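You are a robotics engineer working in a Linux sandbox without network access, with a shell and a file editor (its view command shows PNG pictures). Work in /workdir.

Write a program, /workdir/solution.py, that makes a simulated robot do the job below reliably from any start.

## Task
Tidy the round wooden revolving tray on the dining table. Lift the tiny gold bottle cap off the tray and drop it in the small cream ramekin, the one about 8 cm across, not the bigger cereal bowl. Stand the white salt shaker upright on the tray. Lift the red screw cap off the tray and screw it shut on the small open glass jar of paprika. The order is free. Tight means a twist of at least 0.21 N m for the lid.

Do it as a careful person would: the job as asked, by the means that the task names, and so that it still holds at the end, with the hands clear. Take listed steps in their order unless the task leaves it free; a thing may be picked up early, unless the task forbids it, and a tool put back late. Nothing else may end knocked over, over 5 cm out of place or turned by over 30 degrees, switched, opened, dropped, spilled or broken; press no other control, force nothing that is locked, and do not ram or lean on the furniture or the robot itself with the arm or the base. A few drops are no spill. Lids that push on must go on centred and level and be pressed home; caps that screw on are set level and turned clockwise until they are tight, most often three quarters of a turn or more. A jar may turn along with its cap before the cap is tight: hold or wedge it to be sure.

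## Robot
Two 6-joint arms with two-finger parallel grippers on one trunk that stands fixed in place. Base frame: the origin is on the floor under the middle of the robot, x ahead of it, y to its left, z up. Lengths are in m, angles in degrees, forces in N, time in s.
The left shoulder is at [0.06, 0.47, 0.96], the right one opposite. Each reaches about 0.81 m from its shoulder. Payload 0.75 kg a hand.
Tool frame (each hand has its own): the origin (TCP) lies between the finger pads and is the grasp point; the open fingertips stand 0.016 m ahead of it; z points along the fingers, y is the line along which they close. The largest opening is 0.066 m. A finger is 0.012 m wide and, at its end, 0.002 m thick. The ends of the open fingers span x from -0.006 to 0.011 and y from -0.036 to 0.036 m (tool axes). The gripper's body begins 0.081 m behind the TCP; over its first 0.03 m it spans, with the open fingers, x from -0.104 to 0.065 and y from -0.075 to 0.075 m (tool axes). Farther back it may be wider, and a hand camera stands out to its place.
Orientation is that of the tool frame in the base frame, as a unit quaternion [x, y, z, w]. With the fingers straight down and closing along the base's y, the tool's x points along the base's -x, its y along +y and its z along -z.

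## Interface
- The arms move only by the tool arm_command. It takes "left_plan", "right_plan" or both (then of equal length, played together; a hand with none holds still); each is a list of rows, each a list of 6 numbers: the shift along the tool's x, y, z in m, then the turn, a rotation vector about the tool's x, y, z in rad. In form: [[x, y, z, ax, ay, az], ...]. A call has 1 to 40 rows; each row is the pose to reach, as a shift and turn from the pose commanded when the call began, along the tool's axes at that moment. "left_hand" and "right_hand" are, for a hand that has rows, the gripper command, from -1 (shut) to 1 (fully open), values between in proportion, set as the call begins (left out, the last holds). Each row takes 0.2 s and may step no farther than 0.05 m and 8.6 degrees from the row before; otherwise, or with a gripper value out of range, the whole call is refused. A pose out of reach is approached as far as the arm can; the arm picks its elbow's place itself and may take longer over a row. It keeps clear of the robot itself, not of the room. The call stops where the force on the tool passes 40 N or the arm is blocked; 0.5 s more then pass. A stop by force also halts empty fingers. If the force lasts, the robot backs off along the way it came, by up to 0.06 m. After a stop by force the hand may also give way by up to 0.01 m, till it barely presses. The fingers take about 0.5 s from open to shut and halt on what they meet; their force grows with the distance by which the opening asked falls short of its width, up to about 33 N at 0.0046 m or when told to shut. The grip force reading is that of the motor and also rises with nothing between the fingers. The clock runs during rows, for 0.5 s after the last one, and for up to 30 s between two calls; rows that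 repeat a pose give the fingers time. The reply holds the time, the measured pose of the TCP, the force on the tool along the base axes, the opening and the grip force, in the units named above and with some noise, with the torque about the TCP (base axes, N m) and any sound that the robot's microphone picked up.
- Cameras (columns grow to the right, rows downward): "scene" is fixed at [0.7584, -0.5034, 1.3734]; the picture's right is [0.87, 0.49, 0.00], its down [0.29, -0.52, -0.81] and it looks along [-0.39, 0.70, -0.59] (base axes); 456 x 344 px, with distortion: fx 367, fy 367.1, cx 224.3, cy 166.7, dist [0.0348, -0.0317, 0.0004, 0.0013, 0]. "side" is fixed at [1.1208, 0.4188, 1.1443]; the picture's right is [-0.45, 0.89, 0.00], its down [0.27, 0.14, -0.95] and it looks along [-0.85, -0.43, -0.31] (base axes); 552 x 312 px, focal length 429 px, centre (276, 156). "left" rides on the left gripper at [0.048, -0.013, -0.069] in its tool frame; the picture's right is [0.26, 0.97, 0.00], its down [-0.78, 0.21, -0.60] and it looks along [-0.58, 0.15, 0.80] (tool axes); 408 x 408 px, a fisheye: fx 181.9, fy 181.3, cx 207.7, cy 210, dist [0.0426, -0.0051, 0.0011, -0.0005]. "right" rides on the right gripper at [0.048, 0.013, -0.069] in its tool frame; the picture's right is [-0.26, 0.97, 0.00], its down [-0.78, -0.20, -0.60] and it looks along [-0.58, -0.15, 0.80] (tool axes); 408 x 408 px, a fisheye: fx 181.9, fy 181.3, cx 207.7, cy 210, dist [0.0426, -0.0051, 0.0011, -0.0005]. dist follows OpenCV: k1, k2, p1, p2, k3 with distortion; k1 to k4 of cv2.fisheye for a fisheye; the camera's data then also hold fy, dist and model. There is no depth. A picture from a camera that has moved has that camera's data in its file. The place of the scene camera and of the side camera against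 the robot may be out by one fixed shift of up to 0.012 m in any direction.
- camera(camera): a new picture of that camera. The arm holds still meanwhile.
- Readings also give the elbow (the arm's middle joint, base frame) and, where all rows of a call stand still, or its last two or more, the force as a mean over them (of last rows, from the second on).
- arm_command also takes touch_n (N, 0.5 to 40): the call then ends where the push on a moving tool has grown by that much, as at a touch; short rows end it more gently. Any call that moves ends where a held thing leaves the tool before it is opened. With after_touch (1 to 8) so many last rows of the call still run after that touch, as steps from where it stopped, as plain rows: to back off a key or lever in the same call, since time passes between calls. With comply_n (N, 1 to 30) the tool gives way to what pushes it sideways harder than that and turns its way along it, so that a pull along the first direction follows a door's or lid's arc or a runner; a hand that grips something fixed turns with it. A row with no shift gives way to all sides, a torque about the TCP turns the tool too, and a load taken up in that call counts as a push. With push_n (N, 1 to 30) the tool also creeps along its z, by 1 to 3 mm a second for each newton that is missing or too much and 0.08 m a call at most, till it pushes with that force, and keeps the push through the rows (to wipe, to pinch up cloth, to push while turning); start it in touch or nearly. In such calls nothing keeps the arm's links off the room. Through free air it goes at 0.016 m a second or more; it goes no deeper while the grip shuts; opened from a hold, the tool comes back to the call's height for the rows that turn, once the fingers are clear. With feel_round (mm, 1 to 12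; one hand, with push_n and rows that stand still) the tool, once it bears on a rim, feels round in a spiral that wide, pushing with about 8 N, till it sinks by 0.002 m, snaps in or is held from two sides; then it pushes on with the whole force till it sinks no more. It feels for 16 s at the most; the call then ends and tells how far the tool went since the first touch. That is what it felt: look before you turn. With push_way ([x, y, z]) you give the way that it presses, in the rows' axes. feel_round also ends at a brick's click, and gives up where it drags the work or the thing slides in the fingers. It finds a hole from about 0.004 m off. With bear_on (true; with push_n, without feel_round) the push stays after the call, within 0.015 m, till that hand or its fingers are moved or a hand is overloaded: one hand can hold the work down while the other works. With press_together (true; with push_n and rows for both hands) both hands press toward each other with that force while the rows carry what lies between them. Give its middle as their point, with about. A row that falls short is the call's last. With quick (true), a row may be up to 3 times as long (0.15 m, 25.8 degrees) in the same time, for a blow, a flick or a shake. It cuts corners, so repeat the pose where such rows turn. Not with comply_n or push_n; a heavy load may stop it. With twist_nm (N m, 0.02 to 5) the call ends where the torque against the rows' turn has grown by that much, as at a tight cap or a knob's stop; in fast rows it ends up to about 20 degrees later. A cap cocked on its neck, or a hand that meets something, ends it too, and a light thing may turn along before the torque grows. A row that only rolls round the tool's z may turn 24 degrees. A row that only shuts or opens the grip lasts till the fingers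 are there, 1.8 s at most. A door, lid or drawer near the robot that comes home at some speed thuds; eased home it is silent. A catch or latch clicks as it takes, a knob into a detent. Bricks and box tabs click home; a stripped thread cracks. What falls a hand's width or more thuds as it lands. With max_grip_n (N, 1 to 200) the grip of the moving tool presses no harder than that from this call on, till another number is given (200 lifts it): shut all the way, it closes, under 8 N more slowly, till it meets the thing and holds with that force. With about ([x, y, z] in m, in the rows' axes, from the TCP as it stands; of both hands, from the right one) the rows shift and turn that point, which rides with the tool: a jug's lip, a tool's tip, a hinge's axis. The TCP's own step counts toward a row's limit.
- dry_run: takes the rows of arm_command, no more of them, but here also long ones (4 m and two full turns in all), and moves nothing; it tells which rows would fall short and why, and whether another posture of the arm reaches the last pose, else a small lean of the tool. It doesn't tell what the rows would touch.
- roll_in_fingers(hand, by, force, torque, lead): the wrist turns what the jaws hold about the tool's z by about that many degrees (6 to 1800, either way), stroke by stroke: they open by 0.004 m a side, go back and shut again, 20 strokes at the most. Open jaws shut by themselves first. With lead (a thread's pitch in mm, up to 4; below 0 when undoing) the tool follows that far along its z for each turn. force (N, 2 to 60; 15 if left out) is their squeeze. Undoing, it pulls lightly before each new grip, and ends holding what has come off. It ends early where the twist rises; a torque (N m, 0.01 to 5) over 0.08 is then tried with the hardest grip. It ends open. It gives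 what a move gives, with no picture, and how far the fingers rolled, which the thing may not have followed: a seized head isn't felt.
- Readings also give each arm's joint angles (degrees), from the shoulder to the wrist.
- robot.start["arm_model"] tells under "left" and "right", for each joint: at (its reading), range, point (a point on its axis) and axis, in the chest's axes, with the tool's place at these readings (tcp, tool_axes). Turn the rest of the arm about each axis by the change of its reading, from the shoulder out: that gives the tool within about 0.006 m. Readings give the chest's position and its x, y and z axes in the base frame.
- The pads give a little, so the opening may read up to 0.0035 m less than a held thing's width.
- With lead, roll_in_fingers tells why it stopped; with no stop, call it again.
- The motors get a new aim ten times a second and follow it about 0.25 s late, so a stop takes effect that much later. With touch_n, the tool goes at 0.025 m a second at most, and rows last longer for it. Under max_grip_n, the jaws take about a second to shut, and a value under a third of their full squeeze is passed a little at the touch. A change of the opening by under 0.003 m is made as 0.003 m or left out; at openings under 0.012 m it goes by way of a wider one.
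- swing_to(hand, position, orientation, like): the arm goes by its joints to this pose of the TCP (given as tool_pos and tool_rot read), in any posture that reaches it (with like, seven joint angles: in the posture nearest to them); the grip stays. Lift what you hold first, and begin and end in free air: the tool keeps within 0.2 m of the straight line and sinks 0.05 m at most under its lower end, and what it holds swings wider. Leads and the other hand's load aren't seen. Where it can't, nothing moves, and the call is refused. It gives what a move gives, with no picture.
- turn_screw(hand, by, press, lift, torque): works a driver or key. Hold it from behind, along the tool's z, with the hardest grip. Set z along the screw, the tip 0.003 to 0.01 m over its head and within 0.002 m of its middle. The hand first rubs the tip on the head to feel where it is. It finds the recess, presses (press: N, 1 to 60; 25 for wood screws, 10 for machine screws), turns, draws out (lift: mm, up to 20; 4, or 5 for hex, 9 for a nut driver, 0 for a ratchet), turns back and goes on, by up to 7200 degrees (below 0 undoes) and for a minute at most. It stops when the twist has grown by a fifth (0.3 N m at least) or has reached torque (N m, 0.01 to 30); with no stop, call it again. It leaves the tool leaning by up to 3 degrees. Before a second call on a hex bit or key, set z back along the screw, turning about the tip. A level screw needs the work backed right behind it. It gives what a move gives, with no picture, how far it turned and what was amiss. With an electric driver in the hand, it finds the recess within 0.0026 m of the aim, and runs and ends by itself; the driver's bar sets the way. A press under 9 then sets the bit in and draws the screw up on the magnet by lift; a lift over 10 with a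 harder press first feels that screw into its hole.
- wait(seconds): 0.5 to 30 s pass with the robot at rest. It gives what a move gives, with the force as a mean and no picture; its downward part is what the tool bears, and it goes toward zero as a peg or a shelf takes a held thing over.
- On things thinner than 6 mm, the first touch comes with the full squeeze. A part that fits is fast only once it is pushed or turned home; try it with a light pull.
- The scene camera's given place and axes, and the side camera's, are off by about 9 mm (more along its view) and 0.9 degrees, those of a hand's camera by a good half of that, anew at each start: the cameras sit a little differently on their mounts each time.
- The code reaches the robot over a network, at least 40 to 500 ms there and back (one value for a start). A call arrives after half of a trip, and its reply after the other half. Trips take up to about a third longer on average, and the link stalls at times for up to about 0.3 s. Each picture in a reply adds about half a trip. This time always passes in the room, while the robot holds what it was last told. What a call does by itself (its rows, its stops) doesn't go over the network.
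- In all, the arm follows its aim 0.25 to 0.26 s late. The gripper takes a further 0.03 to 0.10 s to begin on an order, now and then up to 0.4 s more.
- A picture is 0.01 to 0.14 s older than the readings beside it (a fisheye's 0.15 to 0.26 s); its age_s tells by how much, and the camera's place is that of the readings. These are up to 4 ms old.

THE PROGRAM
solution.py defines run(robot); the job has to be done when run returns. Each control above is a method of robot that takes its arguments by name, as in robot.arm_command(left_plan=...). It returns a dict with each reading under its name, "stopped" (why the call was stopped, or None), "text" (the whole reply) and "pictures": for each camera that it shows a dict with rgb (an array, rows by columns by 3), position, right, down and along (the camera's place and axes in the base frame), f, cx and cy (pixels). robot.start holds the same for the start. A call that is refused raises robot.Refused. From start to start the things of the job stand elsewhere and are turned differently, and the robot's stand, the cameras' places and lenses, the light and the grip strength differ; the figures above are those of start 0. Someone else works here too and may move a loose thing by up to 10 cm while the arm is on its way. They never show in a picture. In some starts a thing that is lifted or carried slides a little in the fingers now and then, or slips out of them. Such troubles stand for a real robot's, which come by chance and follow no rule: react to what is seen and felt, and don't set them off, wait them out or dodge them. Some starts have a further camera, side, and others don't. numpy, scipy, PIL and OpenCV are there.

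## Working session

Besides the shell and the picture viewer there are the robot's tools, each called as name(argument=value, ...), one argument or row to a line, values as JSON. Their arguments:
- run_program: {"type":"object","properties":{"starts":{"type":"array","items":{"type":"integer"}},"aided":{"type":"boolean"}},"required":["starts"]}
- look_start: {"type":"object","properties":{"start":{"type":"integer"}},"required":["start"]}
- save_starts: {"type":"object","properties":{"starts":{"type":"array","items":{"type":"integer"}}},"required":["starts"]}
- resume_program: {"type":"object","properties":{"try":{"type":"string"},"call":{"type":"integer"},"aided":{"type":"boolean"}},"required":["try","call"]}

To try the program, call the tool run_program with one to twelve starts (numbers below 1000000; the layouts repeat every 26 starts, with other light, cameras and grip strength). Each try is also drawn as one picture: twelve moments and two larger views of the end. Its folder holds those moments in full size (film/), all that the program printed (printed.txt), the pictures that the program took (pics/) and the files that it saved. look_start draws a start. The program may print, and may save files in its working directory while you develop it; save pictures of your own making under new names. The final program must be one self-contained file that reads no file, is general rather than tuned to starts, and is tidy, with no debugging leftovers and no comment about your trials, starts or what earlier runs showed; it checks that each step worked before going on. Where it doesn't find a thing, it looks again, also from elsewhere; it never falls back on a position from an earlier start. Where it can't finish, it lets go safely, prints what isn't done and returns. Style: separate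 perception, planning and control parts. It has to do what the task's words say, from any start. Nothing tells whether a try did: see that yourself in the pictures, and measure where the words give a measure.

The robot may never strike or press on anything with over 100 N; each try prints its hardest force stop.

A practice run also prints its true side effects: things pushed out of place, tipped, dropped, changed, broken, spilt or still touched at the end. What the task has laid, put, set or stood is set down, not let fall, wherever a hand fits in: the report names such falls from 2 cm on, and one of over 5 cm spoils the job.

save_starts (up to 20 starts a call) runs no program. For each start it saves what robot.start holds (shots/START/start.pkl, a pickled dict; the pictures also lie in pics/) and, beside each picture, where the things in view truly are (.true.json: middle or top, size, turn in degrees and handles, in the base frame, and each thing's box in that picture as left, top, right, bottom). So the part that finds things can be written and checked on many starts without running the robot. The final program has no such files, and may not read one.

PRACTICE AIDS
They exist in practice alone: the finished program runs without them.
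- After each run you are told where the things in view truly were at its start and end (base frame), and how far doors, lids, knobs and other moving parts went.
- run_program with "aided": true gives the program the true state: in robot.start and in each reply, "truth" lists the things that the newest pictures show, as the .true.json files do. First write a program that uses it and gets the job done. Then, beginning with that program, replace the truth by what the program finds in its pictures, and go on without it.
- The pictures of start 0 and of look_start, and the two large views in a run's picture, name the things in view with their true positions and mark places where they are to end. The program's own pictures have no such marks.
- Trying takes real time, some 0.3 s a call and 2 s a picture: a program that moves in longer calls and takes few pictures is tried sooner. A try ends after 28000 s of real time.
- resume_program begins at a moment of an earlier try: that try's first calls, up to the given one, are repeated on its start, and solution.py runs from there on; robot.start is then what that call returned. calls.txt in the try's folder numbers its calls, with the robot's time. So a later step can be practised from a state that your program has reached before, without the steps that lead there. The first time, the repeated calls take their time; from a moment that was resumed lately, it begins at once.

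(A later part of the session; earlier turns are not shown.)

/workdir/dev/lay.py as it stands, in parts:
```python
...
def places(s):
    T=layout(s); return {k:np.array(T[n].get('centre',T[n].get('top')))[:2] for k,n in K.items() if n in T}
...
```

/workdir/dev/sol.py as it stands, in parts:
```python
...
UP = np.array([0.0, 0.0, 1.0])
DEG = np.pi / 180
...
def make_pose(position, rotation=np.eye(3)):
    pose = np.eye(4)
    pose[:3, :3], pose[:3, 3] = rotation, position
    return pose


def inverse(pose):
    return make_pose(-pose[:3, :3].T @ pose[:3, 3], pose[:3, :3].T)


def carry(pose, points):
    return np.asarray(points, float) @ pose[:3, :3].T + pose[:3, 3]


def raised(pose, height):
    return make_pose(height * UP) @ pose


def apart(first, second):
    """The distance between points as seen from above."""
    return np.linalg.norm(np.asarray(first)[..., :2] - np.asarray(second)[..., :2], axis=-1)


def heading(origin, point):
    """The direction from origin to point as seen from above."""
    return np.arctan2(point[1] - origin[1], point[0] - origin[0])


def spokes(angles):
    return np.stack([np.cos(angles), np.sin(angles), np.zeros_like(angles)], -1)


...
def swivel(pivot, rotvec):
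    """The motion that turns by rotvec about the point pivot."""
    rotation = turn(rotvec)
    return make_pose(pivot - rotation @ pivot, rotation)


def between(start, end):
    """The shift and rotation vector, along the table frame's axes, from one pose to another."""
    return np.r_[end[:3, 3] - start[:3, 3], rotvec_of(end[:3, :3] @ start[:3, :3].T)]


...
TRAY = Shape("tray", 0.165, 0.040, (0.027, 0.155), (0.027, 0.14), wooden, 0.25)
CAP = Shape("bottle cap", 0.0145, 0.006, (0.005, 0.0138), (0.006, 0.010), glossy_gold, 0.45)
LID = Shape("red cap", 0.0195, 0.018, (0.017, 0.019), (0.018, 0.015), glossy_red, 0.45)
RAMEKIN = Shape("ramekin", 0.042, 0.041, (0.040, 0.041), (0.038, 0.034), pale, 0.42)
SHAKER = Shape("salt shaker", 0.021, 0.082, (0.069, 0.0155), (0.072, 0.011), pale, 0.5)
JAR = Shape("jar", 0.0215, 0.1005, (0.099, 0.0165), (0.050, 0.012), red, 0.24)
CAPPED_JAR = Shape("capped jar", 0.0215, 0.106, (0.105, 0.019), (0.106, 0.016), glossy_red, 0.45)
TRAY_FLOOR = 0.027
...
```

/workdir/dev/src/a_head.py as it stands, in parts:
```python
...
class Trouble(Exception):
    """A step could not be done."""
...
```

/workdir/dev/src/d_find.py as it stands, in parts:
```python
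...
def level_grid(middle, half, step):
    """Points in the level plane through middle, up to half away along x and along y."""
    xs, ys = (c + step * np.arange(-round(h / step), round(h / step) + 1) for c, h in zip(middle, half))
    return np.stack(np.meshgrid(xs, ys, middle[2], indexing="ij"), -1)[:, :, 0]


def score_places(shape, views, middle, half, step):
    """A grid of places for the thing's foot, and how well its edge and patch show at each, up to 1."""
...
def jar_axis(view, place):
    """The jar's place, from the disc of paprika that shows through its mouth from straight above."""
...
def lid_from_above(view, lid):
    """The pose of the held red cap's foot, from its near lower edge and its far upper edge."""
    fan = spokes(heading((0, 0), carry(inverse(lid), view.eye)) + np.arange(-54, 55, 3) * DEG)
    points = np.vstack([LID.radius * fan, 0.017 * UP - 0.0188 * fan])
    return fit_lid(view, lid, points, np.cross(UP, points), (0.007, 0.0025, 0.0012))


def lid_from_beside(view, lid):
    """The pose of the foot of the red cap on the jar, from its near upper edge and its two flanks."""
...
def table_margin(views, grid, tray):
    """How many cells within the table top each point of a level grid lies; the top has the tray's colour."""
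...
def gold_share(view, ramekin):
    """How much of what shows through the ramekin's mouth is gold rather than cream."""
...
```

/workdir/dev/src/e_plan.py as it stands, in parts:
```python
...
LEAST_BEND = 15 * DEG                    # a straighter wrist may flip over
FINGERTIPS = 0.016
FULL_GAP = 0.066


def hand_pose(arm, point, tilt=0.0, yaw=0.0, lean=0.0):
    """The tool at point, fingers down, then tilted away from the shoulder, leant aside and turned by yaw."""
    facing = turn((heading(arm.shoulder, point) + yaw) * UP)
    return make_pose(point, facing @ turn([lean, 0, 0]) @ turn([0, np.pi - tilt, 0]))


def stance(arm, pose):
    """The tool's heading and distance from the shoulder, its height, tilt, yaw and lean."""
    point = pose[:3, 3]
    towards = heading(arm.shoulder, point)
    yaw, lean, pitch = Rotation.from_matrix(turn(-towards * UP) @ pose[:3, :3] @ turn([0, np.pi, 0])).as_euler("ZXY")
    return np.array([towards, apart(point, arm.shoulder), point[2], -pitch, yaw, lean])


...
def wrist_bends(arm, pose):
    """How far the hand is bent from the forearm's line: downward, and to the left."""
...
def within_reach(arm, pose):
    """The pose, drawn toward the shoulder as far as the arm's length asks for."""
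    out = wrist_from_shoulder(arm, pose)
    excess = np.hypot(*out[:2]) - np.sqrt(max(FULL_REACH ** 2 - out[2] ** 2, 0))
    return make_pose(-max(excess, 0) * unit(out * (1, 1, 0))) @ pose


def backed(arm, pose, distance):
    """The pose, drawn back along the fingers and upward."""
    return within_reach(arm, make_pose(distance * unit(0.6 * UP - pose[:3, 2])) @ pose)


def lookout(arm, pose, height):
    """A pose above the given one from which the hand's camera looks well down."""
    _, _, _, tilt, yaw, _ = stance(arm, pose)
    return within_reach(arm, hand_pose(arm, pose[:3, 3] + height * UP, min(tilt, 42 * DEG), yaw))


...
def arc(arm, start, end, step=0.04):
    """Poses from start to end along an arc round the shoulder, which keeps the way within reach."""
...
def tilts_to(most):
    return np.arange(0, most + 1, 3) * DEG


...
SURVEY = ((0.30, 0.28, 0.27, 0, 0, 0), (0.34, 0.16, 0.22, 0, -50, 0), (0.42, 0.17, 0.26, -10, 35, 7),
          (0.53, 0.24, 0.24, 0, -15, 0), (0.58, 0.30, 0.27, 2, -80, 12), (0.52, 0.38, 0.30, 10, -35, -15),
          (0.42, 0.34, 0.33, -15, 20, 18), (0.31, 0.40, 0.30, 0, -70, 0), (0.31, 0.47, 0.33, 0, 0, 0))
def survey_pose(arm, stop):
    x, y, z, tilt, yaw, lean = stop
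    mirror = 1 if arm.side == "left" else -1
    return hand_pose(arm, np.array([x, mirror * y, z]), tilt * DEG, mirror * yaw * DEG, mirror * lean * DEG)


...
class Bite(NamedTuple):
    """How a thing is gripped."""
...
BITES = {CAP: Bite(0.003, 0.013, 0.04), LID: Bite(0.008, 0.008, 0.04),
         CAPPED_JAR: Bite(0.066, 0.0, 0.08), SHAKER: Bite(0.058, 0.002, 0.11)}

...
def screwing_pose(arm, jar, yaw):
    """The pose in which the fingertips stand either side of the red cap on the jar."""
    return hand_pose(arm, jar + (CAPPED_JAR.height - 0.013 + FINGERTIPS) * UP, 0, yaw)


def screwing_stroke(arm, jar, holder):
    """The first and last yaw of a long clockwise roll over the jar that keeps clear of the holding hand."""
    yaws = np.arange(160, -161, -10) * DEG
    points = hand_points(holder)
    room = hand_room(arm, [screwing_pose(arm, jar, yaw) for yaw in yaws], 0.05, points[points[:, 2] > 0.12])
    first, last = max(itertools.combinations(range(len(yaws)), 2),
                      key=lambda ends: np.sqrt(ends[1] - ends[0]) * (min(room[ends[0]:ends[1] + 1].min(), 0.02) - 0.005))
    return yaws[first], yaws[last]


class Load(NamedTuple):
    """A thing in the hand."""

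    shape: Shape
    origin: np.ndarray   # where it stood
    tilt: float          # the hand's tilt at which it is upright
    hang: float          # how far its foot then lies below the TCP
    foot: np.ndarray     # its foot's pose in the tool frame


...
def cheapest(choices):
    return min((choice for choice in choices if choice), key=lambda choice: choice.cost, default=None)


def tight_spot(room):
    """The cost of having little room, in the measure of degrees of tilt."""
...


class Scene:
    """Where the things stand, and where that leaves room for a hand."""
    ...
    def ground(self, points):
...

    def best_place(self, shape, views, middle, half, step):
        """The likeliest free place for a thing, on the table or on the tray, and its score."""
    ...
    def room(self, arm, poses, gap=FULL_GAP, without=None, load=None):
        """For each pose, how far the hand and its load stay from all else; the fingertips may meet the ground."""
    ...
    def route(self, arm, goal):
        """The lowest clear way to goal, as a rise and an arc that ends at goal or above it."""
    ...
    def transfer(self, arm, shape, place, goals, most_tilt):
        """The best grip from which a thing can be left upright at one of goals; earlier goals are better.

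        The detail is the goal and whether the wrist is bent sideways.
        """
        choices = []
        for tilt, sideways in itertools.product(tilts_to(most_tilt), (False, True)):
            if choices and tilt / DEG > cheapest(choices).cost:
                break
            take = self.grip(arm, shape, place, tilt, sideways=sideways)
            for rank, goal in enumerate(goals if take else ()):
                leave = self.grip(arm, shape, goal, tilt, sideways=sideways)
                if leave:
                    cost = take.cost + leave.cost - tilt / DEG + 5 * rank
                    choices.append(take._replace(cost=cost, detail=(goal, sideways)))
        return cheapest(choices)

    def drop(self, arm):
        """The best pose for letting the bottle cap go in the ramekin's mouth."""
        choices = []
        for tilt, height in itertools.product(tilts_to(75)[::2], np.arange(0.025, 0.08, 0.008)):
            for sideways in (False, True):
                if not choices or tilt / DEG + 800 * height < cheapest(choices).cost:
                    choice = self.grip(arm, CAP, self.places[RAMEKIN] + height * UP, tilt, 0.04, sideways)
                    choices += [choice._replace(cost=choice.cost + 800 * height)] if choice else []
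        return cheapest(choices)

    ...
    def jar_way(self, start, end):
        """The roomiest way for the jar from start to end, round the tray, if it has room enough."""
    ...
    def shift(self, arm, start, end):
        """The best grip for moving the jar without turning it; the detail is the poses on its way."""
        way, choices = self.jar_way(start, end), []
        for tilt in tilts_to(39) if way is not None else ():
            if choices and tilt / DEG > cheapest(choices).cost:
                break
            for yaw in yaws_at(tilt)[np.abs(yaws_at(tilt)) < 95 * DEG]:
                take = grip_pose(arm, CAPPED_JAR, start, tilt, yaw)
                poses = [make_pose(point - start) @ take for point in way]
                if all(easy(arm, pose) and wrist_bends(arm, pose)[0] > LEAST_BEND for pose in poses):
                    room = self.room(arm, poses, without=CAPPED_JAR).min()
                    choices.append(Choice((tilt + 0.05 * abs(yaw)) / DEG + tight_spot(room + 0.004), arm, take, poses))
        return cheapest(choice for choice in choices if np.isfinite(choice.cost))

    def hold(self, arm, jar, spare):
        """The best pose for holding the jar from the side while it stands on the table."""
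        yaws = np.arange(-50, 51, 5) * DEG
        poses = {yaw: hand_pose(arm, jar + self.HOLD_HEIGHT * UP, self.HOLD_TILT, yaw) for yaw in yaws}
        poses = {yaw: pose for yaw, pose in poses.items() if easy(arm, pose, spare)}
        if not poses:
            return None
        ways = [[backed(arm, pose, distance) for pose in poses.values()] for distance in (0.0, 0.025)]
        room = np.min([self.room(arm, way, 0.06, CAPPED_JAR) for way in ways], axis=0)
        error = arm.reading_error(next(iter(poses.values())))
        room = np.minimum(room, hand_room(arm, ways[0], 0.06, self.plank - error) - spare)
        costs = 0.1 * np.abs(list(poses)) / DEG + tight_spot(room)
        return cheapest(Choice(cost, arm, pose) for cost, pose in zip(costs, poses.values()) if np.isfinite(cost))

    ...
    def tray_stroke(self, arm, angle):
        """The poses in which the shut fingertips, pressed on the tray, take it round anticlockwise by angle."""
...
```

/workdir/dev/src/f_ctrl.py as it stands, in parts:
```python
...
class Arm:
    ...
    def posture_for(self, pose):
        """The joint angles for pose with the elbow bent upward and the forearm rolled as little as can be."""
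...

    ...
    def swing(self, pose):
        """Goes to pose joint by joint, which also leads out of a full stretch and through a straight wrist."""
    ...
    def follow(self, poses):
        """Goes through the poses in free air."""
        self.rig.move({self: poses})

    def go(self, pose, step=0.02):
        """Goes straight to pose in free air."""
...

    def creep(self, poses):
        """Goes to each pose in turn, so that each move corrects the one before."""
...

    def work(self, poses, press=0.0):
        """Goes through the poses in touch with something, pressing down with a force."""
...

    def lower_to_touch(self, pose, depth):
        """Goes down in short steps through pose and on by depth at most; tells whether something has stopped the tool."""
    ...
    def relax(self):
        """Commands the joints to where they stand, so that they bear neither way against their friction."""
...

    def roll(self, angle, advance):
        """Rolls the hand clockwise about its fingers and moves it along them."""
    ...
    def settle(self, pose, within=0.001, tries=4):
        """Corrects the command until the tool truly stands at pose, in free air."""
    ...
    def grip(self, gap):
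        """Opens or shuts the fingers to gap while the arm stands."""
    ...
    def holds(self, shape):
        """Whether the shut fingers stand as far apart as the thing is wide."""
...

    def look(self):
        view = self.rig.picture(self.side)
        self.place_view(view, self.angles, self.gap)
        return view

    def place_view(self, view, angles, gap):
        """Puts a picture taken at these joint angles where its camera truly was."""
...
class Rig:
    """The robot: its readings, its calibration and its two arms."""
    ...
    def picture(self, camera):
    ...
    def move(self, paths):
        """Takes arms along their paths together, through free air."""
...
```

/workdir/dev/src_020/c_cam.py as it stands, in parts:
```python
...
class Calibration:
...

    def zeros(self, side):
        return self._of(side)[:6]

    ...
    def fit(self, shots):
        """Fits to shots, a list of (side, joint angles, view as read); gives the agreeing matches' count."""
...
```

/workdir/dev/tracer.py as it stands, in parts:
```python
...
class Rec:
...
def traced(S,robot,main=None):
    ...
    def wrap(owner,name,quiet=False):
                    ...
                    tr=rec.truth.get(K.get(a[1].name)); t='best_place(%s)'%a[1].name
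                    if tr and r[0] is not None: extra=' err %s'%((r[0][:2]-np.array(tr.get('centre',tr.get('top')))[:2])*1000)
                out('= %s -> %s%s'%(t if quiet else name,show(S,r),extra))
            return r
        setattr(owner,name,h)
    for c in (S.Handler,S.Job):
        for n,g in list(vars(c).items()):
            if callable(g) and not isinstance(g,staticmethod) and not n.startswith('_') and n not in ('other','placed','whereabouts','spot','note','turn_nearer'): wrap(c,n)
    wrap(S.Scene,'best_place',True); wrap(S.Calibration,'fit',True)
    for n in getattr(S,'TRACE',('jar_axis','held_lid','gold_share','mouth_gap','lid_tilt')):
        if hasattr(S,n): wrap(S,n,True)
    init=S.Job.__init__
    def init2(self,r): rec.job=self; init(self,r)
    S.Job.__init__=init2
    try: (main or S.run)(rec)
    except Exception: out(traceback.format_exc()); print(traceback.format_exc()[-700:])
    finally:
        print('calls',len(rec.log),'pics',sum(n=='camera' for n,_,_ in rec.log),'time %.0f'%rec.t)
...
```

```bash
cd /workdir/dev; python3 - <<'E'
p='src/e_plan.py'; s=open(p).read()
s=s.replace('''        """The best grip from which a thing can be left upright at one of goals; earlier goals are better.

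        The detail is the goal and whether the wrist is bent sideways.
        """''','''        """The best grip from which a thing can be left upright at one of goals, the detail; earlier goals are better."""''')
s=s.replace('''                    cost = take.cost + leave.cost - tilt / DEG + 5 * rank
                    choices.append(take._replace(cost=cost, detail=(goal, sideways)))''','''                    choices.append(take._replace(cost=take.cost + leave.cost - tilt / DEG + 5 * rank, detail=goal))''')
s=s.replace('''    tilt: float          # the hand's tilt at which it is upright
    hang: float          # how far its foot then lies below the TCP
''','''    tilt: float          # the hand's tilt at which it is upright
    bends: tuple         # how the wrist was bent when it was taken
    hang: float          # how far its foot lies below the TCP
''')
s=s.replace('''    def drop(self, arm):''','''    def leave(self, arm, place):
        """The best pose for leaving the held thing upright at place, with the wrist still bent as it was."""
        load = arm.load
        return cheapest(self.grip(arm, load.shape, place, load.tilt, sideways=sideways)
                        for sideways in (False, True) if load.bends[sideways] > 0.8 * LEAST_BEND)

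    def drop(self, arm):''')
s=s.replace('''"""The best grip for moving the jar without turning it; the detail is the poses on its way."""''','''"""The best grip for moving the jar from start to end without turning it."""''')
s=s.replace("tight_spot(room + 0.004), arm, take, poses))","tight_spot(room + 0.004), arm, take))")
s=s.replace("for distance in (0.0, 0.025)]","for distance in (0.0, 0.03, 0.06)]")
s=s.replace("CAPPED_JAR: Bite(0.066, 0.0, 0.08)","CAPPED_JAR: Bite(0.066, 0.0, 0.09)")
s=s.replace("FULL_GAP = 0.066\n","FULL_GAP, HOLD_GAP, SCREW_GAP = 0.066, 0.06, 0.054\n")
s=s.replace("self.room(arm, way, 0.06, CAPPED_JAR)","self.room(arm, way, HOLD_GAP, CAPPED_JAR)").replace("ways[0], 0.06, self.plank","ways[0], HOLD_GAP, self.plank").replace("for yaw in yaws], 0.05, points","for yaw in yaws], SCREW_GAP, points")
open(p,'w').write(s)
E
cat > src/g_job.py <<'E'
# ======================================================================================
# The job
# ======================================================================================

class Handler:
    """Finding, taking and leaving things, each with its check."""

    def __init__(self, robot):
        self.rig, self.scene = Rig(robot), Scene()
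        self.arms = list(self.rig.arms.values())
        self.tray_turn = 0.0

    # ---- moving ----

    def other(self, arm):
        return next(other for other in self.arms if other is not arm)

    def travel(self, arm, goal):
        """Takes the hand to goal, over whatever stands in the way."""
        top, over = self.scene.route(arm, goal)
        if top[2, 3] > arm.pose[2, 3] + 0.003:
            arm.go(top)
        arm.follow(arc(arm, top, over, 0.025 if arm.load else 0.04))
        if over[2, 3] > goal[2, 3] + 0.003:
            arm.go(goal)
        arm.check_load()

    def park(self, arm):
        home = survey_pose(arm, SURVEY[-1])
        if wrist_bends(arm, arm.pose)[0] < LEAST_BEND / 2 or arm.angles[4] < 0:
            arm.go(within_reach(arm, raised(arm.pose, max(0.22 - arm.pose[2, 3], 0))))
            arm.swing(home)
        elif np.linalg.norm(between(arm.pose, home)[:3]) > 0.05:
            self.travel(arm, home)

    # ---- looking ----

    def survey_shots(self):
        """Moves both hands over the table; gives their pictures with the joint angles, as read."""
        shots = []
        for stop in SURVEY:
            self.rig.move({arm: arc(arm, arm.pose, survey_pose(arm, stop)) for arm in self.arms})
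            shots += [(arm.side, arm.angles, self.rig.picture(arm.side)) for arm in self.arms]
        return shots

    def placed(self, shots):
        for side, angles, view in shots:
            self.rig.arms[side].place_view(view, angles, self.rig.arms[side].gap)
        return [view for _, _, view in shots]

    def note(self, shape, views):
        """Notes where on the whole table many pictures show a thing; tells whether they do."""
        place, score = self.scene.best_place(shape, views, Scene.MIDDLE, Scene.HALF, 0.002)
        if score > 0.45 * shape.convincing:
            self.scene.places[shape] = place
        return score > 0.45 * shape.convincing

    def survey(self):
        """Calibrates the arms and cameras, and notes where everything stands."""
        for arm in self.arms:
            if arm.angles[2] < 30 * DEG:
                arm.swing(survey_pose(arm, SURVEY[0]))
        shots = self.survey_shots()
        if self.rig.calibration.fit(shots) < 300:
            raise Trouble("the hand cameras show too little to calibrate by")
        views = self.placed(shots)
        if not self.note(TRAY, views):
            raise Trouble("the tray is not to be seen")
        for shape in (LID, RAMEKIN, SHAKER, JAR, CAP):
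            self.note(shape, views)
        grid = level_grid(Scene.MIDDLE, Scene.HALF, 0.005)
        inside = 0.005 * table_margin(views, grid, self.scene.places[TRAY]) > JAR.radius + 0.018
        self.scene.standing_room = grid[::2, ::2][inside[::2, ::2]]

    def spot(self, shape, view, reach=0.125):
        """Notes where one picture shows a thing, near where it was last seen; gives that place or None."""
        expected = self.scene.places[shape]
        place, score = self.scene.best_place(shape, [view], expected, (reach, reach), 0.001)
        if place is None or score < shape.convincing * (0.6 if apart(place, expected) < 0.012 else 1):
            return None
        self.scene.places[shape] = place
        return place

    def look_round(self, shape, arm):
        """Looks for a thing from several sides above where it was last seen; tells whether it is there."""
        for yaw in (0, 70, -70):
            self.travel(arm, within_reach(arm, hand_pose(arm, self.scene.places[shape] + 0.2 * UP, 0, yaw * DEG)))
            if self.spot(shape, arm.look(), 0.16) is not None:
                return True
        return False

    def search(self, shape, arm=None):
        """Finds a thing that is not where it was, first near by, then all over the table."""
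        if arm and self.look_round(shape, arm):
            return
        self.scene.places.pop(shape, None)
        if any(arm.load for arm in self.arms):
            raise Trouble(f"the {shape.name} is not where it was")
        for arm in self.arms:
            self.park(arm)
        if not self.note(shape, self.placed(self.survey_shots())):
            raise Trouble(f"the {shape.name} is not to be seen")

    def whereabouts(self, shape):
        if shape not in self.scene.places:
            self.search(shape)
        return self.scene.places[shape]

    def confirm(self, shape, arm, place, within):
        """Whether a thing that the hand has just left is seen standing at place."""
        self.travel(arm, lookout(arm, arm.pose, place[2] + shape.height + 0.07 - arm.pose[2, 3]))
        seen = self.spot(shape, arm.look()) is not None or self.look_round(shape, arm)
        return seen and apart(self.scene.places[shape], place) < within

    # ---- taking and leaving ----

    def approach(self, shape, plan):
        """Brings an open hand close to a thing, looking anew on the way; gives the choice that plan makes for it."""
        close, searches = BITES[shape].look, 0
        height = far = max(close, 0.09)
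        for _ in range(10):
            expected = self.whereabouts(shape)
            choice = plan(expected)
            if self.turn_nearer(expected, choice):
                height = far
                continue
            if not choice:
                raise Trouble(f"no hand gets at the {shape.name}")
            self.park(self.other(choice.arm))
            self.travel(choice.arm, lookout(choice.arm, choice.pose, height))
            place = self.spot(shape, choice.arm.look())
            if place is None:
                searches += 1
                if searches > 2:
                    break
                self.search(shape, choice.arm)
            elif height == close and np.linalg.norm(place - expected) < 0.006:
                return choice._replace(pose=make_pose(place - expected) @ choice.pose)
            height = close if place is not None and apart(place, expected) < 0.02 else far
        raise Trouble(f"the {shape.name} is not found twice in one place")

    def pick(self, shape, plan):
        """Grips a thing; for a flat one the fingertips first feel for what it lies on."""
        choice = self.approach(shape, plan)
        arm, pose, place = choice.arm, choice.pose, self.scene.places[shape]
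        if shape.height < 0.02:
            arm.creep(raised(pose, height) for height in (0.018, 0.011))
            if not arm.lower_to_touch(pose, 0.016):
                raise Trouble(f"the fingertips met nothing beside the {shape.name}")
            tips = carry(arm.pose, [(x, 0, FINGERTIPS) for x in (-0.006, 0.006)])
            self.rig.calibration.felt(arm.side, tips[:, 2].min() - place[2])
        else:
            arm.creep(backed(arm, pose, distance) for distance in (0.06, 0.025, 0.01, 0.0))
        arm.grip(0)
        if not arm.holds(shape):
            raise Trouble(f"the fingers missed the {shape.name}")
        del self.scene.places[shape]
        arm.load = Load(shape, place, stance(arm, pose)[3], wrist_bends(arm, pose),
                        arm.pose[2, 3] - place[2], inverse(arm.pose) @ make_pose(place))
        return choice

    def withdraw(self, arm, gap=FULL_GAP):
        """Opens the hand and draws it back."""
        arm.grip(gap)
        arm.load = None
        arm.go(backed(arm, arm.pose, 0.06))
        if gap < FULL_GAP:
            arm.grip(FULL_GAP)

    def land(self, arm, pose):
        """Lowers the held thing through pose until it stands, and lets go of it."""
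        shape = arm.load.shape
        if not arm.lower_to_touch(pose, 0.02):
            raise Trouble(f"the {shape.name} met nothing to stand on")
        place = carry(arm.pose, arm.load.foot[:3, 3])
        self.scene.places[shape] = np.r_[place[:2], self.scene.ground(place)]
        self.withdraw(arm)

    def set_down(self, arm, place):
        """Carries the held thing to place and stands it there."""
        choice = self.scene.leave(arm, place)
        if not choice:
            raise Trouble(f"there is no room to set the {arm.load.shape.name} down")
        pose = raised(choice.pose, place[2] + arm.load.hang - choice.pose[2, 3])
        self.travel(arm, raised(pose, 0.03))
        arm.creep(raised(pose, height) for height in (0.02, 0.012))
        self.land(arm, pose)

    def let_go(self):
        """Frees both hands safely, the higher one first; what one still holds is set down."""
        for arm in sorted(self.arms, key=lambda arm: -arm.pose[2, 3]):
            load = arm.load
            if load and arm.holds(load.shape):
                if load.shape is CAPPED_JAR:
                    self.land(arm, raised(arm.pose, -0.004))
                else:
                    self.set_down(arm, load.origin)
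            elif load or arm.gap < FULL_GAP - 0.003:
                if load:
                    self.scene.places[load.shape] = arm.pose[:3, 3] * (1, 1, 0)
                arm.relax()
                self.withdraw(arm, FULL_GAP if load else HOLD_GAP)
        for arm in sorted(self.arms, key=lambda arm: -arm.pose[2, 3]):
            self.park(arm)

    # ---- the revolving tray ----

    def turn_tray(self, angle):
        """Takes the tray round anticlockwise with a light press of the shut fingertips."""
        choice = cheapest(self.scene.tray_stroke(arm, angle) for arm in self.arms)
        if not choice:
            raise Trouble("no hand can turn the tray")
        arm, tray = choice.arm, self.scene.places[TRAY]
        self.park(self.other(arm))
        self.travel(arm, raised(choice.pose, 0.04))
        arm.grip(0.004)
        arm.go(raised(choice.pose, 0.012))
        if not arm.lower_to_touch(choice.pose, 0.014):
            raise Trouble("the fingertips did not meet the tray")
        poses = [raised(pose, arm.pose[2, 3] - choice.pose[2, 3]) for pose in choice.detail]
        arm.work([arm.pose], press=4)
        arm.work(poses, press=4)
        arm.go(raised(arm.pose, 0.04))
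        arm.grip(FULL_GAP)
        self.tray_turn += angle
        for shape, place in self.scene.places.items():
            if place[2] > 0:
                self.scene.places[shape] = carry(swivel(tray, angle * UP), place)

    def turn_nearer(self, place, choice):
        """Turns the tray if a thing on it is hard to get at and can be brought nearer; tells whether it did."""
        tray = self.scene.places[TRAY]
        if place[2] == 0 or apart(place, tray) < 0.02 or (choice and choice.cost < 36):
            return False
        shoulder = min((arm.shoulder for arm in self.arms), key=lambda shoulder: apart(shoulder, tray))
        angle = wrap(heading(tray, shoulder) - heading(tray, place))
        if abs(angle) < 25 * DEG:
            return False
        self.turn_tray(np.clip(angle, -90 * DEG, 90 * DEG))
        return True

    def turn_tray_back(self):
        while abs(wrap(self.tray_turn)) > 5 * DEG:
            self.turn_tray(np.clip(-wrap(self.tray_turn), -90 * DEG, 90 * DEG))


class Job(Handler):
    """The three steps of the job."""

    # Where to aim, relative to the jar's mouth as seen, each time the red cap has landed on the rim.
    PECKS = np.vstack([np.zeros((2, 3)), 0.0013 * spokes(np.array([0, 180, 60, 240, 120, 300]) * DEG),
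                       0.0024 * spokes(np.array([30, 210, 90, 270, 150, 330]) * DEG)])
    SNUG, TIGHT = 0.15, 0.38    # twists in N m, read at the wrist
    THREAD_LEAD = 0.0046 / (2 * np.pi)

    def __init__(self, robot):
        super().__init__(robot)
        self.jar_home = None
        self.lid_turn = 0.0
        self.lid_tight = False

    # ---- the red cap ----

    def close_jar(self):
        if not self.lid_tight:
            if CAPPED_JAR not in self.scene.places:
                self.seat_lid()
            holder = self.hold_jar()
            self.screw(self.other(holder), holder)
            self.let_go()
        if apart(self.whereabouts(CAPPED_JAR), self.jar_home) > 0.015:
            self.shift_jar(self.jar_home)
        arm = min(self.arms, key=lambda arm: apart(arm.shoulder, self.jar_home))
        if not (self.look_round(CAPPED_JAR, arm) and apart(self.scene.places[CAPPED_JAR], self.jar_home) < 0.03):
            raise Trouble("the jar does not stand in its place")

    def seat_lid(self):
        """Fetches the red cap and sets it level over the jar's neck."""
        jar = self.whereabouts(JAR)
        arm = self.pick(LID, lambda place: cheapest(
            self.scene.transfer(arm, LID, place, [jar + JAR.height * UP], 39) for arm in self.arms)).arm
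        for offset in self.PECKS:
            jar, seat = self.aim_at_mouth(arm)
            seat = make_pose(offset) @ seat
            self.travel(arm, raised(seat, 0.022))
            arm.creep(raised(seat, height) for height in (0.016, 0.011, 0.006))
            arm.lower_to_touch(seat, 0.019)
            if arm.pose[2, 3] < seat[2, 3] - 0.006:
                self.scene.places[CAPPED_JAR] = self.scene.places.pop(JAR)
                self.jar_home = jar if self.jar_home is None else self.jar_home
                self.lid_turn = 0.0
                self.withdraw(arm)
                return
            arm.go(raised(seat, 0.02))
        raise Trouble("the red cap does not go over the jar's neck")

    def aim_at_mouth(self, arm):
        """Measures the jar and the held red cap in one picture; gives the jar's place and the pose with rim on rim."""
        for _ in range(6):
            expected = self.scene.places[JAR]
            seat = self.scene.leave(arm, expected + JAR.height * UP)
            overlook = seat and self.scene.overlook(arm, expected, seat.pose)
            if not overlook:
                raise Trouble("the hand with the red cap does not get at the jar")
            self.travel(arm, overlook.pose)
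            arm.settle(overlook.pose, 0.002, tries=1)
            view = arm.look()
            if self.spot(JAR, view) is None:
                self.search(JAR, arm)
                continue
            jar = jar_axis(view, self.scene.places[JAR])
            if jar is None or apart(jar, view.eye) > 0.004:
                continue
            lid = lid_from_above(view, arm.pose @ arm.load.foot)
            if lid is None:
                raise Trouble("the red cap has shifted in the fingers")
            self.scene.places[JAR] = jar
            foot = carry(inverse(arm.pose), lid[:3, 3])
            return jar, make_pose(jar + JAR.height * UP - carry(seat.pose, foot)) @ seat.pose
        raise Trouble("the jar's mouth is not seen clearly")

    def shift_jar(self, goal):
        """Moves the jar to goal, gripped by its body and kept just above the table."""
        arm = self.pick(CAPPED_JAR, lambda place: cheapest(self.scene.shift(arm, place, goal) for arm in self.arms)).arm
        start, take = arm.load.origin, arm.pose
        way = self.scene.jar_way(start, goal)
        if way is None:
            raise Trouble("the jar's way is blocked")
        poses = [make_pose(point - start) @ take for point in way]
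        arm.go(raised(take, 0.007))
        arm.follow([raised(pose, 0.007) for pose in poses[1:]])
        arm.check_load()
        self.land(arm, poses[-1])

    def hold_jar(self):
        """Has one hand take the jar from the side, where the other can get at it from above; gives that hand."""
        for patience in (12, 20, 40):
            station = self.scene.station(self.arms, patience)
            if not station or station.detail is None:
                break
            self.shift_jar(station.detail)
        if not station or station.detail is not None:
            raise Trouble("there is no place where both hands get at the jar")
        holder, ready = station.arm, backed(station.arm, station.pose, 0.06)
        self.park(self.other(holder))
        holder.swing(within_reach(holder, raised(ready, 0.12)))
        holder.grip(HOLD_GAP)
        holder.go(ready)
        expected = make_pose(self.scene.places[CAPPED_JAR] + (CAPPED_JAR.height - LID.height) * UP)
        lid = lid_from_beside(holder.look(), expected)
        if lid is None:
            self.park(holder)
            self.search(CAPPED_JAR, self.other(holder))
            raise Trouble("the second hand does not see the jar")
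        pose = make_pose(np.clip(lid[:3, 3] - expected[:3, 3], (-1, -1, -0.005), (1, 1, 0.005))) @ station.pose
        holder.creep(backed(holder, pose, distance) for distance in (0.045, 0.025, 0.01, 0.0))
        holder.relax()
        holder.grip(0)
        if not holder.holds(JAR):
            raise Trouble("the second hand missed the jar")
        return holder

    def screw(self, arm, holder):
        """Turns the red cap on the held jar clockwise, stroke by stroke, until it is tight."""
        jar = self.scene.places[CAPPED_JAR]
        first, last = screwing_stroke(arm, jar, holder)
        self.travel(arm, within_reach(arm, raised(screwing_pose(arm, jar, first), 0.04)))
        arm.grip(SCREW_GAP)
        while self.lid_turn < 900 * DEG:
            grid, scores = score_places(CAPPED_JAR, [arm.look()], jar, (0.02, 0.02), 0.0005)
            if scores.max() < 0.6 * CAPPED_JAR.convincing:
                raise Trouble("the red cap is not seen on the held jar")
            jar = self.scene.places[CAPPED_JAR] = grid.reshape(-1, 3)[scores.argmax()]
            pose = raised(screwing_pose(arm, jar, first), -min(self.lid_turn * self.THREAD_LEAD, 0.003))
            arm.creep(raised(pose, height) for height in (0.018, 0.008, 0.0))
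            arm.grip(0)
            if not arm.holds(LID):
                raise Trouble("the fingers missed the red cap on the held jar")
            arm.roll(0, 0.004)
            while stance(arm, arm.pose)[4] > last + 8 * DEG:
                angle = (16 if arm.twist < self.SNUG else 4) * DEG
                arm.roll(angle, angle * self.THREAD_LEAD)
                self.lid_turn += angle
                if arm.twist > self.TIGHT:
                    self.lid_tight = True
                    return
            arm.relax()
            arm.grip(SCREW_GAP)
            arm.go(raised(arm.pose, 0.025))
            arm.follow(arc(arm, arm.pose, within_reach(arm, raised(screwing_pose(arm, jar, first), 0.035))))
        raise Trouble("the red cap does not get tight")

    # ---- the bottle cap ----

    def drop_cap(self):
        self.whereabouts(RAMEKIN)
        drops = {arm: self.scene.drop(arm) for arm in self.arms}
        arm = self.pick(CAP, lambda place: cheapest(
            self.scene.grip(arm, CAP, place, tilt) for arm in self.arms if drops[arm] for tilt in tilts_to(42))).arm
        for _ in range(5):
            expected, choice = self.scene.places[RAMEKIN], self.scene.drop(arm)
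            if not choice:
                raise Trouble("the hand with the bottle cap does not get at the ramekin")
            self.travel(arm, lookout(arm, choice.pose, 0.06))
            place = self.spot(RAMEKIN, arm.look())
            if place is None:
                self.search(RAMEKIN, arm)
            elif apart(place, expected) < 0.012:
                break
        else:
            raise Trouble("the ramekin is not found twice in one place")
        pose = make_pose(place - expected) @ choice.pose
        arm.creep(raised(pose, height) for height in (0.03, 0.012, 0.0))
        arm.grip(0.04)
        arm.load = None
        arm.go(raised(pose, 0.03))
        arm.grip(FULL_GAP)
        self.travel(arm, lookout(arm, pose, 0.1))
        if gold_share(arm.look(), place) < 0.01:
            self.scene.places[CAP] = place
            raise Trouble("the bottle cap is not in the ramekin")
        self.turn_tray_back()

    # ---- the salt shaker ----

    def stand_shaker(self):
        middle = self.scene.places[TRAY] + TRAY_FLOOR * UP
        choice = self.pick(SHAKER, lambda place: cheapest(self.scene.transfer(
            arm, SHAKER, place, [middle + offset * spokes(heading(middle, arm.shoulder)) for offset in (0, 0.03, 0.055)],
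            72) for arm in self.arms))
        self.set_down(choice.arm, choice.detail)
        if not self.confirm(SHAKER, choice.arm, middle, 0.072):
            raise Trouble("the salt shaker does not stand on the tray")


def attempt(job, step, tries):
    """Does a step, freeing the hands and trying again after trouble; gives the last trouble if it stays undone."""
    for _ in range(tries):
        try:
            step()
            return None
        except Trouble as trouble:
            last = trouble
        for _ in range(3):
            try:
                job.let_go()
                break
            except Trouble:
                continue
    return last


def run(robot):
    job = Job(robot)
    steps = ((job.close_jar, "the red cap is not screwed shut on the jar"),
             (job.drop_cap, "the bottle cap is not in the ramekin"),
             (job.stand_shaker, "the salt shaker does not stand on the tray"))
    job.survey()
    for step, undone in steps:
        trouble = attempt(job, step, 4)
        if trouble:
            print(f"Not done: {undone}, because {trouble}.")
    job.let_go()
E
python3 - <<'E'
p='/workdir/dev/src/f_ctrl.py'; s=open(p).read()
s=s.replace('''    def look(self):''','''    def check_load(self):
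        if self.load and not self.holds(self.load.shape):
            raise Trouble(f"the {self.load.shape.name} slipped out of the fingers")

    def look(self):''')
open(p,'w').write(s)
p='/workdir/dev/src/c_cam.py'; s=open(p).read()
s=s.replace('''    def zeros(self, side):''','''    def felt(self, side, error):
        """Takes in that a hand, at a touch, was reckoned too high by error."""
        self.height_errors[side] = np.clip(self.height_errors[side] + error, -0.012, 0.012)

    def zeros(self, side):''')
open(p,'w').write(s)
p='/workdir/dev/tracer.py'; s=open(p).read()
s=s.replace("('jar_axis','held_lid','gold_share','mouth_gap','lid_tilt')","('jar_axis','lid_from_above','lid_from_beside','gold_share','screwing_stroke')")
s=s.replace("wrap(S.Scene,'best_place',True);","wrap(S.Scene,'best_place',True); wrap(S.Scene,'station',True);")
open(p,'w').write(s)
E
./build.sh
cat > plantest.py <<'E'
import sys,time; sys.path.insert(0,'/workdir/dev')
from ds import *
from lay import places
class Fake: Refused=Exception
def on_table(s,p,tray,m):
    if s in (1,3,6,13,16,19): return (p[...,0]>0.26+m)&(p[...,1]<0.125-m)
    return ((p-tray)@np.array([-0.707,-0.707,0])<0.195-m)
def job_for(s):
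    r=Fake(); r.start=pickle.load(open(f'/workdir/shots/{s}/start.pkl','rb')); j=Job(r); P=places(s)
    for k,sh,z in (('tray',TRAY,0),('cap',CAP,TRAY_FLOOR),('lid',LID,TRAY_FLOOR),('jar',JAR,0),('ram',RAMEKIN,0),('sh',SHAKER,0)): j.scene.places[sh]=np.r_[P[k],z]
    for a in j.arms: a.eye=np.array([0.048,-0.013 if a.side=='left' else 0.013,-0.069])
    g=level_grid(Scene.MIDDLE,Scene.HALF,0.01).reshape(-1,3); j.scene.standing_room=g[on_table(s%26,g,j.scene.places[TRAY],0.04)]
    return j
def d(c):
    if not c: return 'NONE'
    s=stance(c.arm,c.pose); return '%s t%2.0f y%4.0f c%2.0f'%(c.arm.side[0],s[3]/DEG,s[4]/DEG,c.cost)
class Held:
    def __init__(s,c): s.pose=c.pose; s.side=c.arm.side; s.gap=0.041
if __name__=='__main__':
  for s in map(int,sys.argv[2:]) if sys.argv[2:] else range(26):
    t=time.time(); j=job_for(s); S=j.scene; jar=S.places[JAR]; o=[]
    if 'l' in sys.argv[1]:
        c=cheapest(S.transfer(a,LID,S.places[LID],[jar+JAR.height*UP],39) for a in j.arms); o.append('lid '+d(c))
        a=c.arm; seat=S.grip(a,LID,jar+JAR.height*UP,stance(a,c.pose)[3]); o.append('seat '+d(seat)); ov=S.overlook(a,jar,seat.pose); o.append('ov %s'%(ov and round(ov.cost/DEG)))
    del S.places[LID]; del S.places[JAR]; S.places[CAPPED_JAR]=jar
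    if 'j' in sys.argv[1]:
        c=S.station(j.arms,12); o.append('hold '+d(c)); spot=jar if c.detail is None else c.detail
        o.append('room %2.0f'%(1000*S.room(c.arm,[c.pose],HOLD_GAP,CAPPED_JAR)[0])+' q%s'%np.round(c.arm.posture_for(c.pose)[3:]/DEG).astype(int))
        o.append('stroke %4.0f %4.0f'%tuple(np.array(screwing_stroke(j.other(c.arm),spot,Held(c)))/DEG))
        if c.detail is not None: o.append('(%.2f %.2f) %3.0fmm '%(*spot[:2],1000*apart(spot,jar))+d(cheapest(S.shift(a,jar,spot) for a in j.arms)))
    if 'c' in sys.argv[1]:
        dr={a:S.drop(a) for a in j.arms}; c=cheapest(S.grip(a,CAP,S.places[CAP],t) for a in j.arms if dr[a] for t in tilts_to(42)); o.append('cap '+d(c)); x=dr[c.arm] if c else cheapest(dr.values()); o.append('drop '+d(x)+' z%.0f'%(1000*carry(x.pose,0.013*UP)[2]))
    del S.places[CAP]
    if 's' in sys.argv[1]:
        mid=S.places[TRAY]+TRAY_FLOOR*UP
        c=cheapest(S.transfer(a,SHAKER,S.places[SHAKER],[mid+off*spokes(heading(mid,a.shoulder)) for off in (0,.03,.055)],72) for a in j.arms); o.append('sh '+d(c)+(' o%.0f'%(1000*apart(c.detail,mid)) if c else ''))
    print('%2d'%s,'|'.join(o),'%.0fs'%(time.time()-t))
E
python3 plantest.py j > /tmp/pj.txt 2>&1 & python3 plantest.py lcs; wait; cat /tmp/pj.txt
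```

```text
 0 lid l t 6 y  -0 c 7|seat l t 6 y  -0 c 7|ov 0|cap l t36 y  10 c46|drop l t 0 y  -0 c33 z44|sh r t42 y  40 c65 o30 1s
 1 lid r t 6 y   0 c 7|seat r t 6 y  -0 c 7|ov 61|cap NONE|drop l t30 y  -0 c69 z52|sh r t 0 y  -0 c 0 o0 1s
 2 lid l t 0 y  -0 c 1|seat l t 0 y  -0 c 1|ov 0|cap l t 0 y  -0 c 0|drop l t 0 y  -0 c33 z44|sh r t36 y  -0 c46 o55 1s
 3 lid r t 0 y  -0 c 1|seat r t 0 y  -0 c 1|ov 0|cap r t 0 y  -0 c 0|drop r t36 y  -0 c77 z52|sh r t 0 y  -0 c 0 o0 1s
 4 lid l t 0 y  -0 c 1|seat l t 0 y  -0 c 1|ov 0|cap l t27 y  71 c40|drop l t 0 y  -0 c33 z44|sh r t36 y  -0 c46 o55 1s
 5 lid l t 9 y   0 c10|seat l t 9 y  -0 c10|ov 0|cap l t33 y  -0 c33|drop l t 0 y  -0 c33 z44|sh r t33 y  40 c45 o55 1s
 6 lid r t18 y  -0 c19|seat r t18 y  -0 c19|ov 90|cap r t 0 y  -0 c 0|drop r t24 y  -0 c63 z52|sh r t 0 y  -0 c 0 o0 1s
 7 lid l t 0 y  -0 c 1|seat l t 0 y  -0 c 1|ov 0|cap l t 9 y   0 c 9|drop l t 0 y  -0 c33 z44|sh r t36 y  -0 c46 o55 1s
 8 lid l t 0 y  -0 c 1|seat l t 0 y  -0 c 1|ov 0|cap l t18 y  40 c20|drop l t 0 y  -0 c33 z44|sh r t36 y  -0 c46 o55 1s
 9 lid l t 0 y  -0 c 1|seat l t 0 y  -0 c 1|ov 0|cap l t 3 y  -0 c 3|drop l t 0 y  -0 c33 z44|sh r t36 y  -0 c46 o55 1s
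10 lid l t 0 y  -0 c 1|seat l t 0 y  -0 c 1|ov 0|cap l t 0 y  -0 c 0|drop l t 0 y  -0 c33 z44|sh r t45 y -30 c56 o55 1s
11 lid l t 0 y  -0 c 1|seat l t 0 y  -0 c 1|ov 0|cap l t 0 y  -0 c 0|drop l t 0 y  -0 c33 z44|sh r t69 y  20 c101 o55 1s
12 lid l t 0 y  -0 c 1|seat l t 0 y  -0 c 1|ov 0|cap l t24 y  -0 c24|drop l t 0 y  -0 c33 z44|sh r t39 y  50 c52 o55 1s
13 lid r t21 y  -0 c22|seat r t21 y   0 c22|ov 91|cap r t 0 y  -0 c 0|drop r t36 y  -0 c76 z52|sh r t 0 y  -0 c 0 o0 1s
14 lid l t12 y  10 c14|seat l t12 y   0 c13|ov 0|cap l t18 y  -0 c18|drop l t 0 y  -0 c33 z44|sh r t36 y  -0 c46 o55 1s
15 lid l t 0 y  -0 c 1|seat l t 0 y  -0 c 1|ov 0|cap l t 0 y  -0 c 0|drop l t 0 y  -0 c33 z44|sh l t39 y  -0 c41 o0 1s
16 lid r t 0 y  -0 c 1|seat r t 0 y  -0 c 1|ov 6|cap r t 0 y  -0 c 0|drop r t12 y  10 c50 z44|sh r t 0 y  -0 c 0 o0 1s
17 lid l t 9 y   0 c10|seat l t 9 y  -0 c10|ov 0|cap NONE|drop l t 0 y  -0 c33 z44|sh r t42 y  50 c50 o30 1s
18 lid l t 6 y  -0 c 7|seat l t 6 y  -0 c 7|ov 0|cap l t24 y  -0 c24|drop l t 0 y  -0 c33 z44|sh r t33 y  -0 c43 o55 1s
19 lid r t18 y  -0 c19|seat r t18 y   0 c19|ov 90|cap r t 0 y  -0 c 0|drop r t54 y  -0 c106 z68|sh r t 0 y  40 c 2 o0 1s
20 lid l t 0 y  -0 c 1|seat l t 0 y  -0 c 1|ov 0|cap l t 6 y   0 c 6|drop l t 0 y  -0 c33 z44|sh r t39 y -20 c50 o55 1s
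21 lid l t 0 y  -0 c 1|seat l t 0 y  -0 c 1|ov 0|cap l t 0 y  -0 c 0|drop l t 0 y  -0 c33 z44|sh l t33 y  -0 c34 o0 1s
22 lid l t 0 y  -0 c 1|seat l t 0 y  -0 c 1|ov 0|cap l t15 y  -0 c15|drop l t 0 y  30 c34 z44|sh r t39 y -20 c50 o55 1s
23 lid l t 0 y  -0 c 1|seat l t 0 y  -0 c 1|ov 0|cap l t 0 y -70 c12|drop l t 0 y  -0 c33 z44|sh r t39 y   0 c49 o55 1s
24 lid l t 0 y  -0 c 1|seat l t 0 y  -0 c 1|ov 0|cap l t 9 y  -0 c12|drop l t 0 y  -0 c33 z44|sh r t39 y  -0 c49 o55 1s
25 lid l t 0 y  -0 c 1|seat l t 0 y  -0 c 1|ov 0|cap l t 0 y  -0 c 0|drop l t 0 y  -0 c33 z44|sh r t36 y  -0 c46 o55 1s
 0 hold r t85 y  -5 c12|room  8 q[  9 -52  -5]|stroke  150   60 0s
 1 hold r t85 y   5 c 6|room 10 q[ -9 -61   3]|stroke  160   80 0s
 2 hold r t85 y  15 c30|room 10 q[-38 -34  31]|stroke  160   90|(0.28 0.24) 108mm l t 0 y  20 c 1 2s
 3 hold l t85 y  -5 c 6|room 10 q[ -9 -60   4]|stroke  -70 -160 0s
 4 hold r t85 y   5 c 6|room 10 q[-10 -47   6]|stroke  160   80 0s
 5 hold r t85 y  -0 c 6|room 10 q[  0 -34   0]|stroke  160   60 0s
 6 hold l t85 y  -0 c30|room 10 q[  0 -59   0]|stroke  -60 -160|(0.38 -0.04) 123mm r t18 y  -0 c18 2s
 7 hold r t85 y  20 c 8|room 10 q[-41 -45  29]|stroke  160  100 0s
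 8 hold r t85 y  25 c 8|room 10 q[-47 -51  31]|stroke  160 -160 0s
 9 hold r t85 y  -0 c20|room 10 q[  0 -28   0]|stroke  160   70|(0.31 0.24)  29mm l t 0 y  -0 c 0 1s
10 hold r t85 y  35 c52|room  4 q[-67 -52  49]|stroke  160 -160|(0.23 0.21) 119mm l t 0 y  10 c 0 1s
11 hold r t85 y   5 c27|room 10 q[-14 -30  11]|stroke  160   70|(0.30 0.24)  94mm l t 0 y  -0 c 0 1s
12 hold r t85 y  25 c 8|room 10 q[-56 -42  45]|stroke  160 -160 0s
13 hold r t85 y -10 c 7|room 10 q[ 18 -52 -10]|stroke  140   50 0s
14 hold r t85 y   5 c 6|room 10 q[ -9 -53   5]|stroke  160   80 0s
15 hold r t85 y  20 c27|room  4 q[-45 -40  35]|stroke  160  100 1s
16 hold r t85 y  10 c18|room  6 q[-17 -71   4]|stroke  160   90 2s
17 hold r t85 y  10 c 7|room 10 q[-21 -42  14]|stroke  160   80 0s
18 hold r t85 y  -0 c 6|room 10 q[  0 -31   0]|stroke  160   60 0s
19 hold l t85 y  -5 c27|room 10 q[ -8 -69   2]|stroke  -80 -160|(0.34 0.01)  90mm l t 0 y  -0 c 0 3s
20 hold r t85 y  20 c34|room  8 q[-48 -38  39]|stroke  160  100|(0.26 0.24)  87mm l t 0 y  20 c 1 2s
21 hold r t85 y  20 c45|room  4 q[-48 -38  39]|stroke  160  100|(0.26 0.24)  58mm l t 0 y  -0 c 0 1s
22 hold r t85 y  20 c44|room  7 q[-48 -38  38]|stroke  160  100|(0.26 0.24) 139mm l t 0 y  -0 c 0 2s
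23 hold r t85 y  40 c44|room  7 q[-72 -57  53]|stroke  160 -160|(0.23 0.20) 130mm l t 0 y  30 c 2 3s
24 hold r t85 y  20 c26|room  4 q[-39 -48  26]|stroke  160  100 1s
25 hold r t85 y  10 c19|room  6 q[-19 -48  12]|stroke  160   90 1s
```

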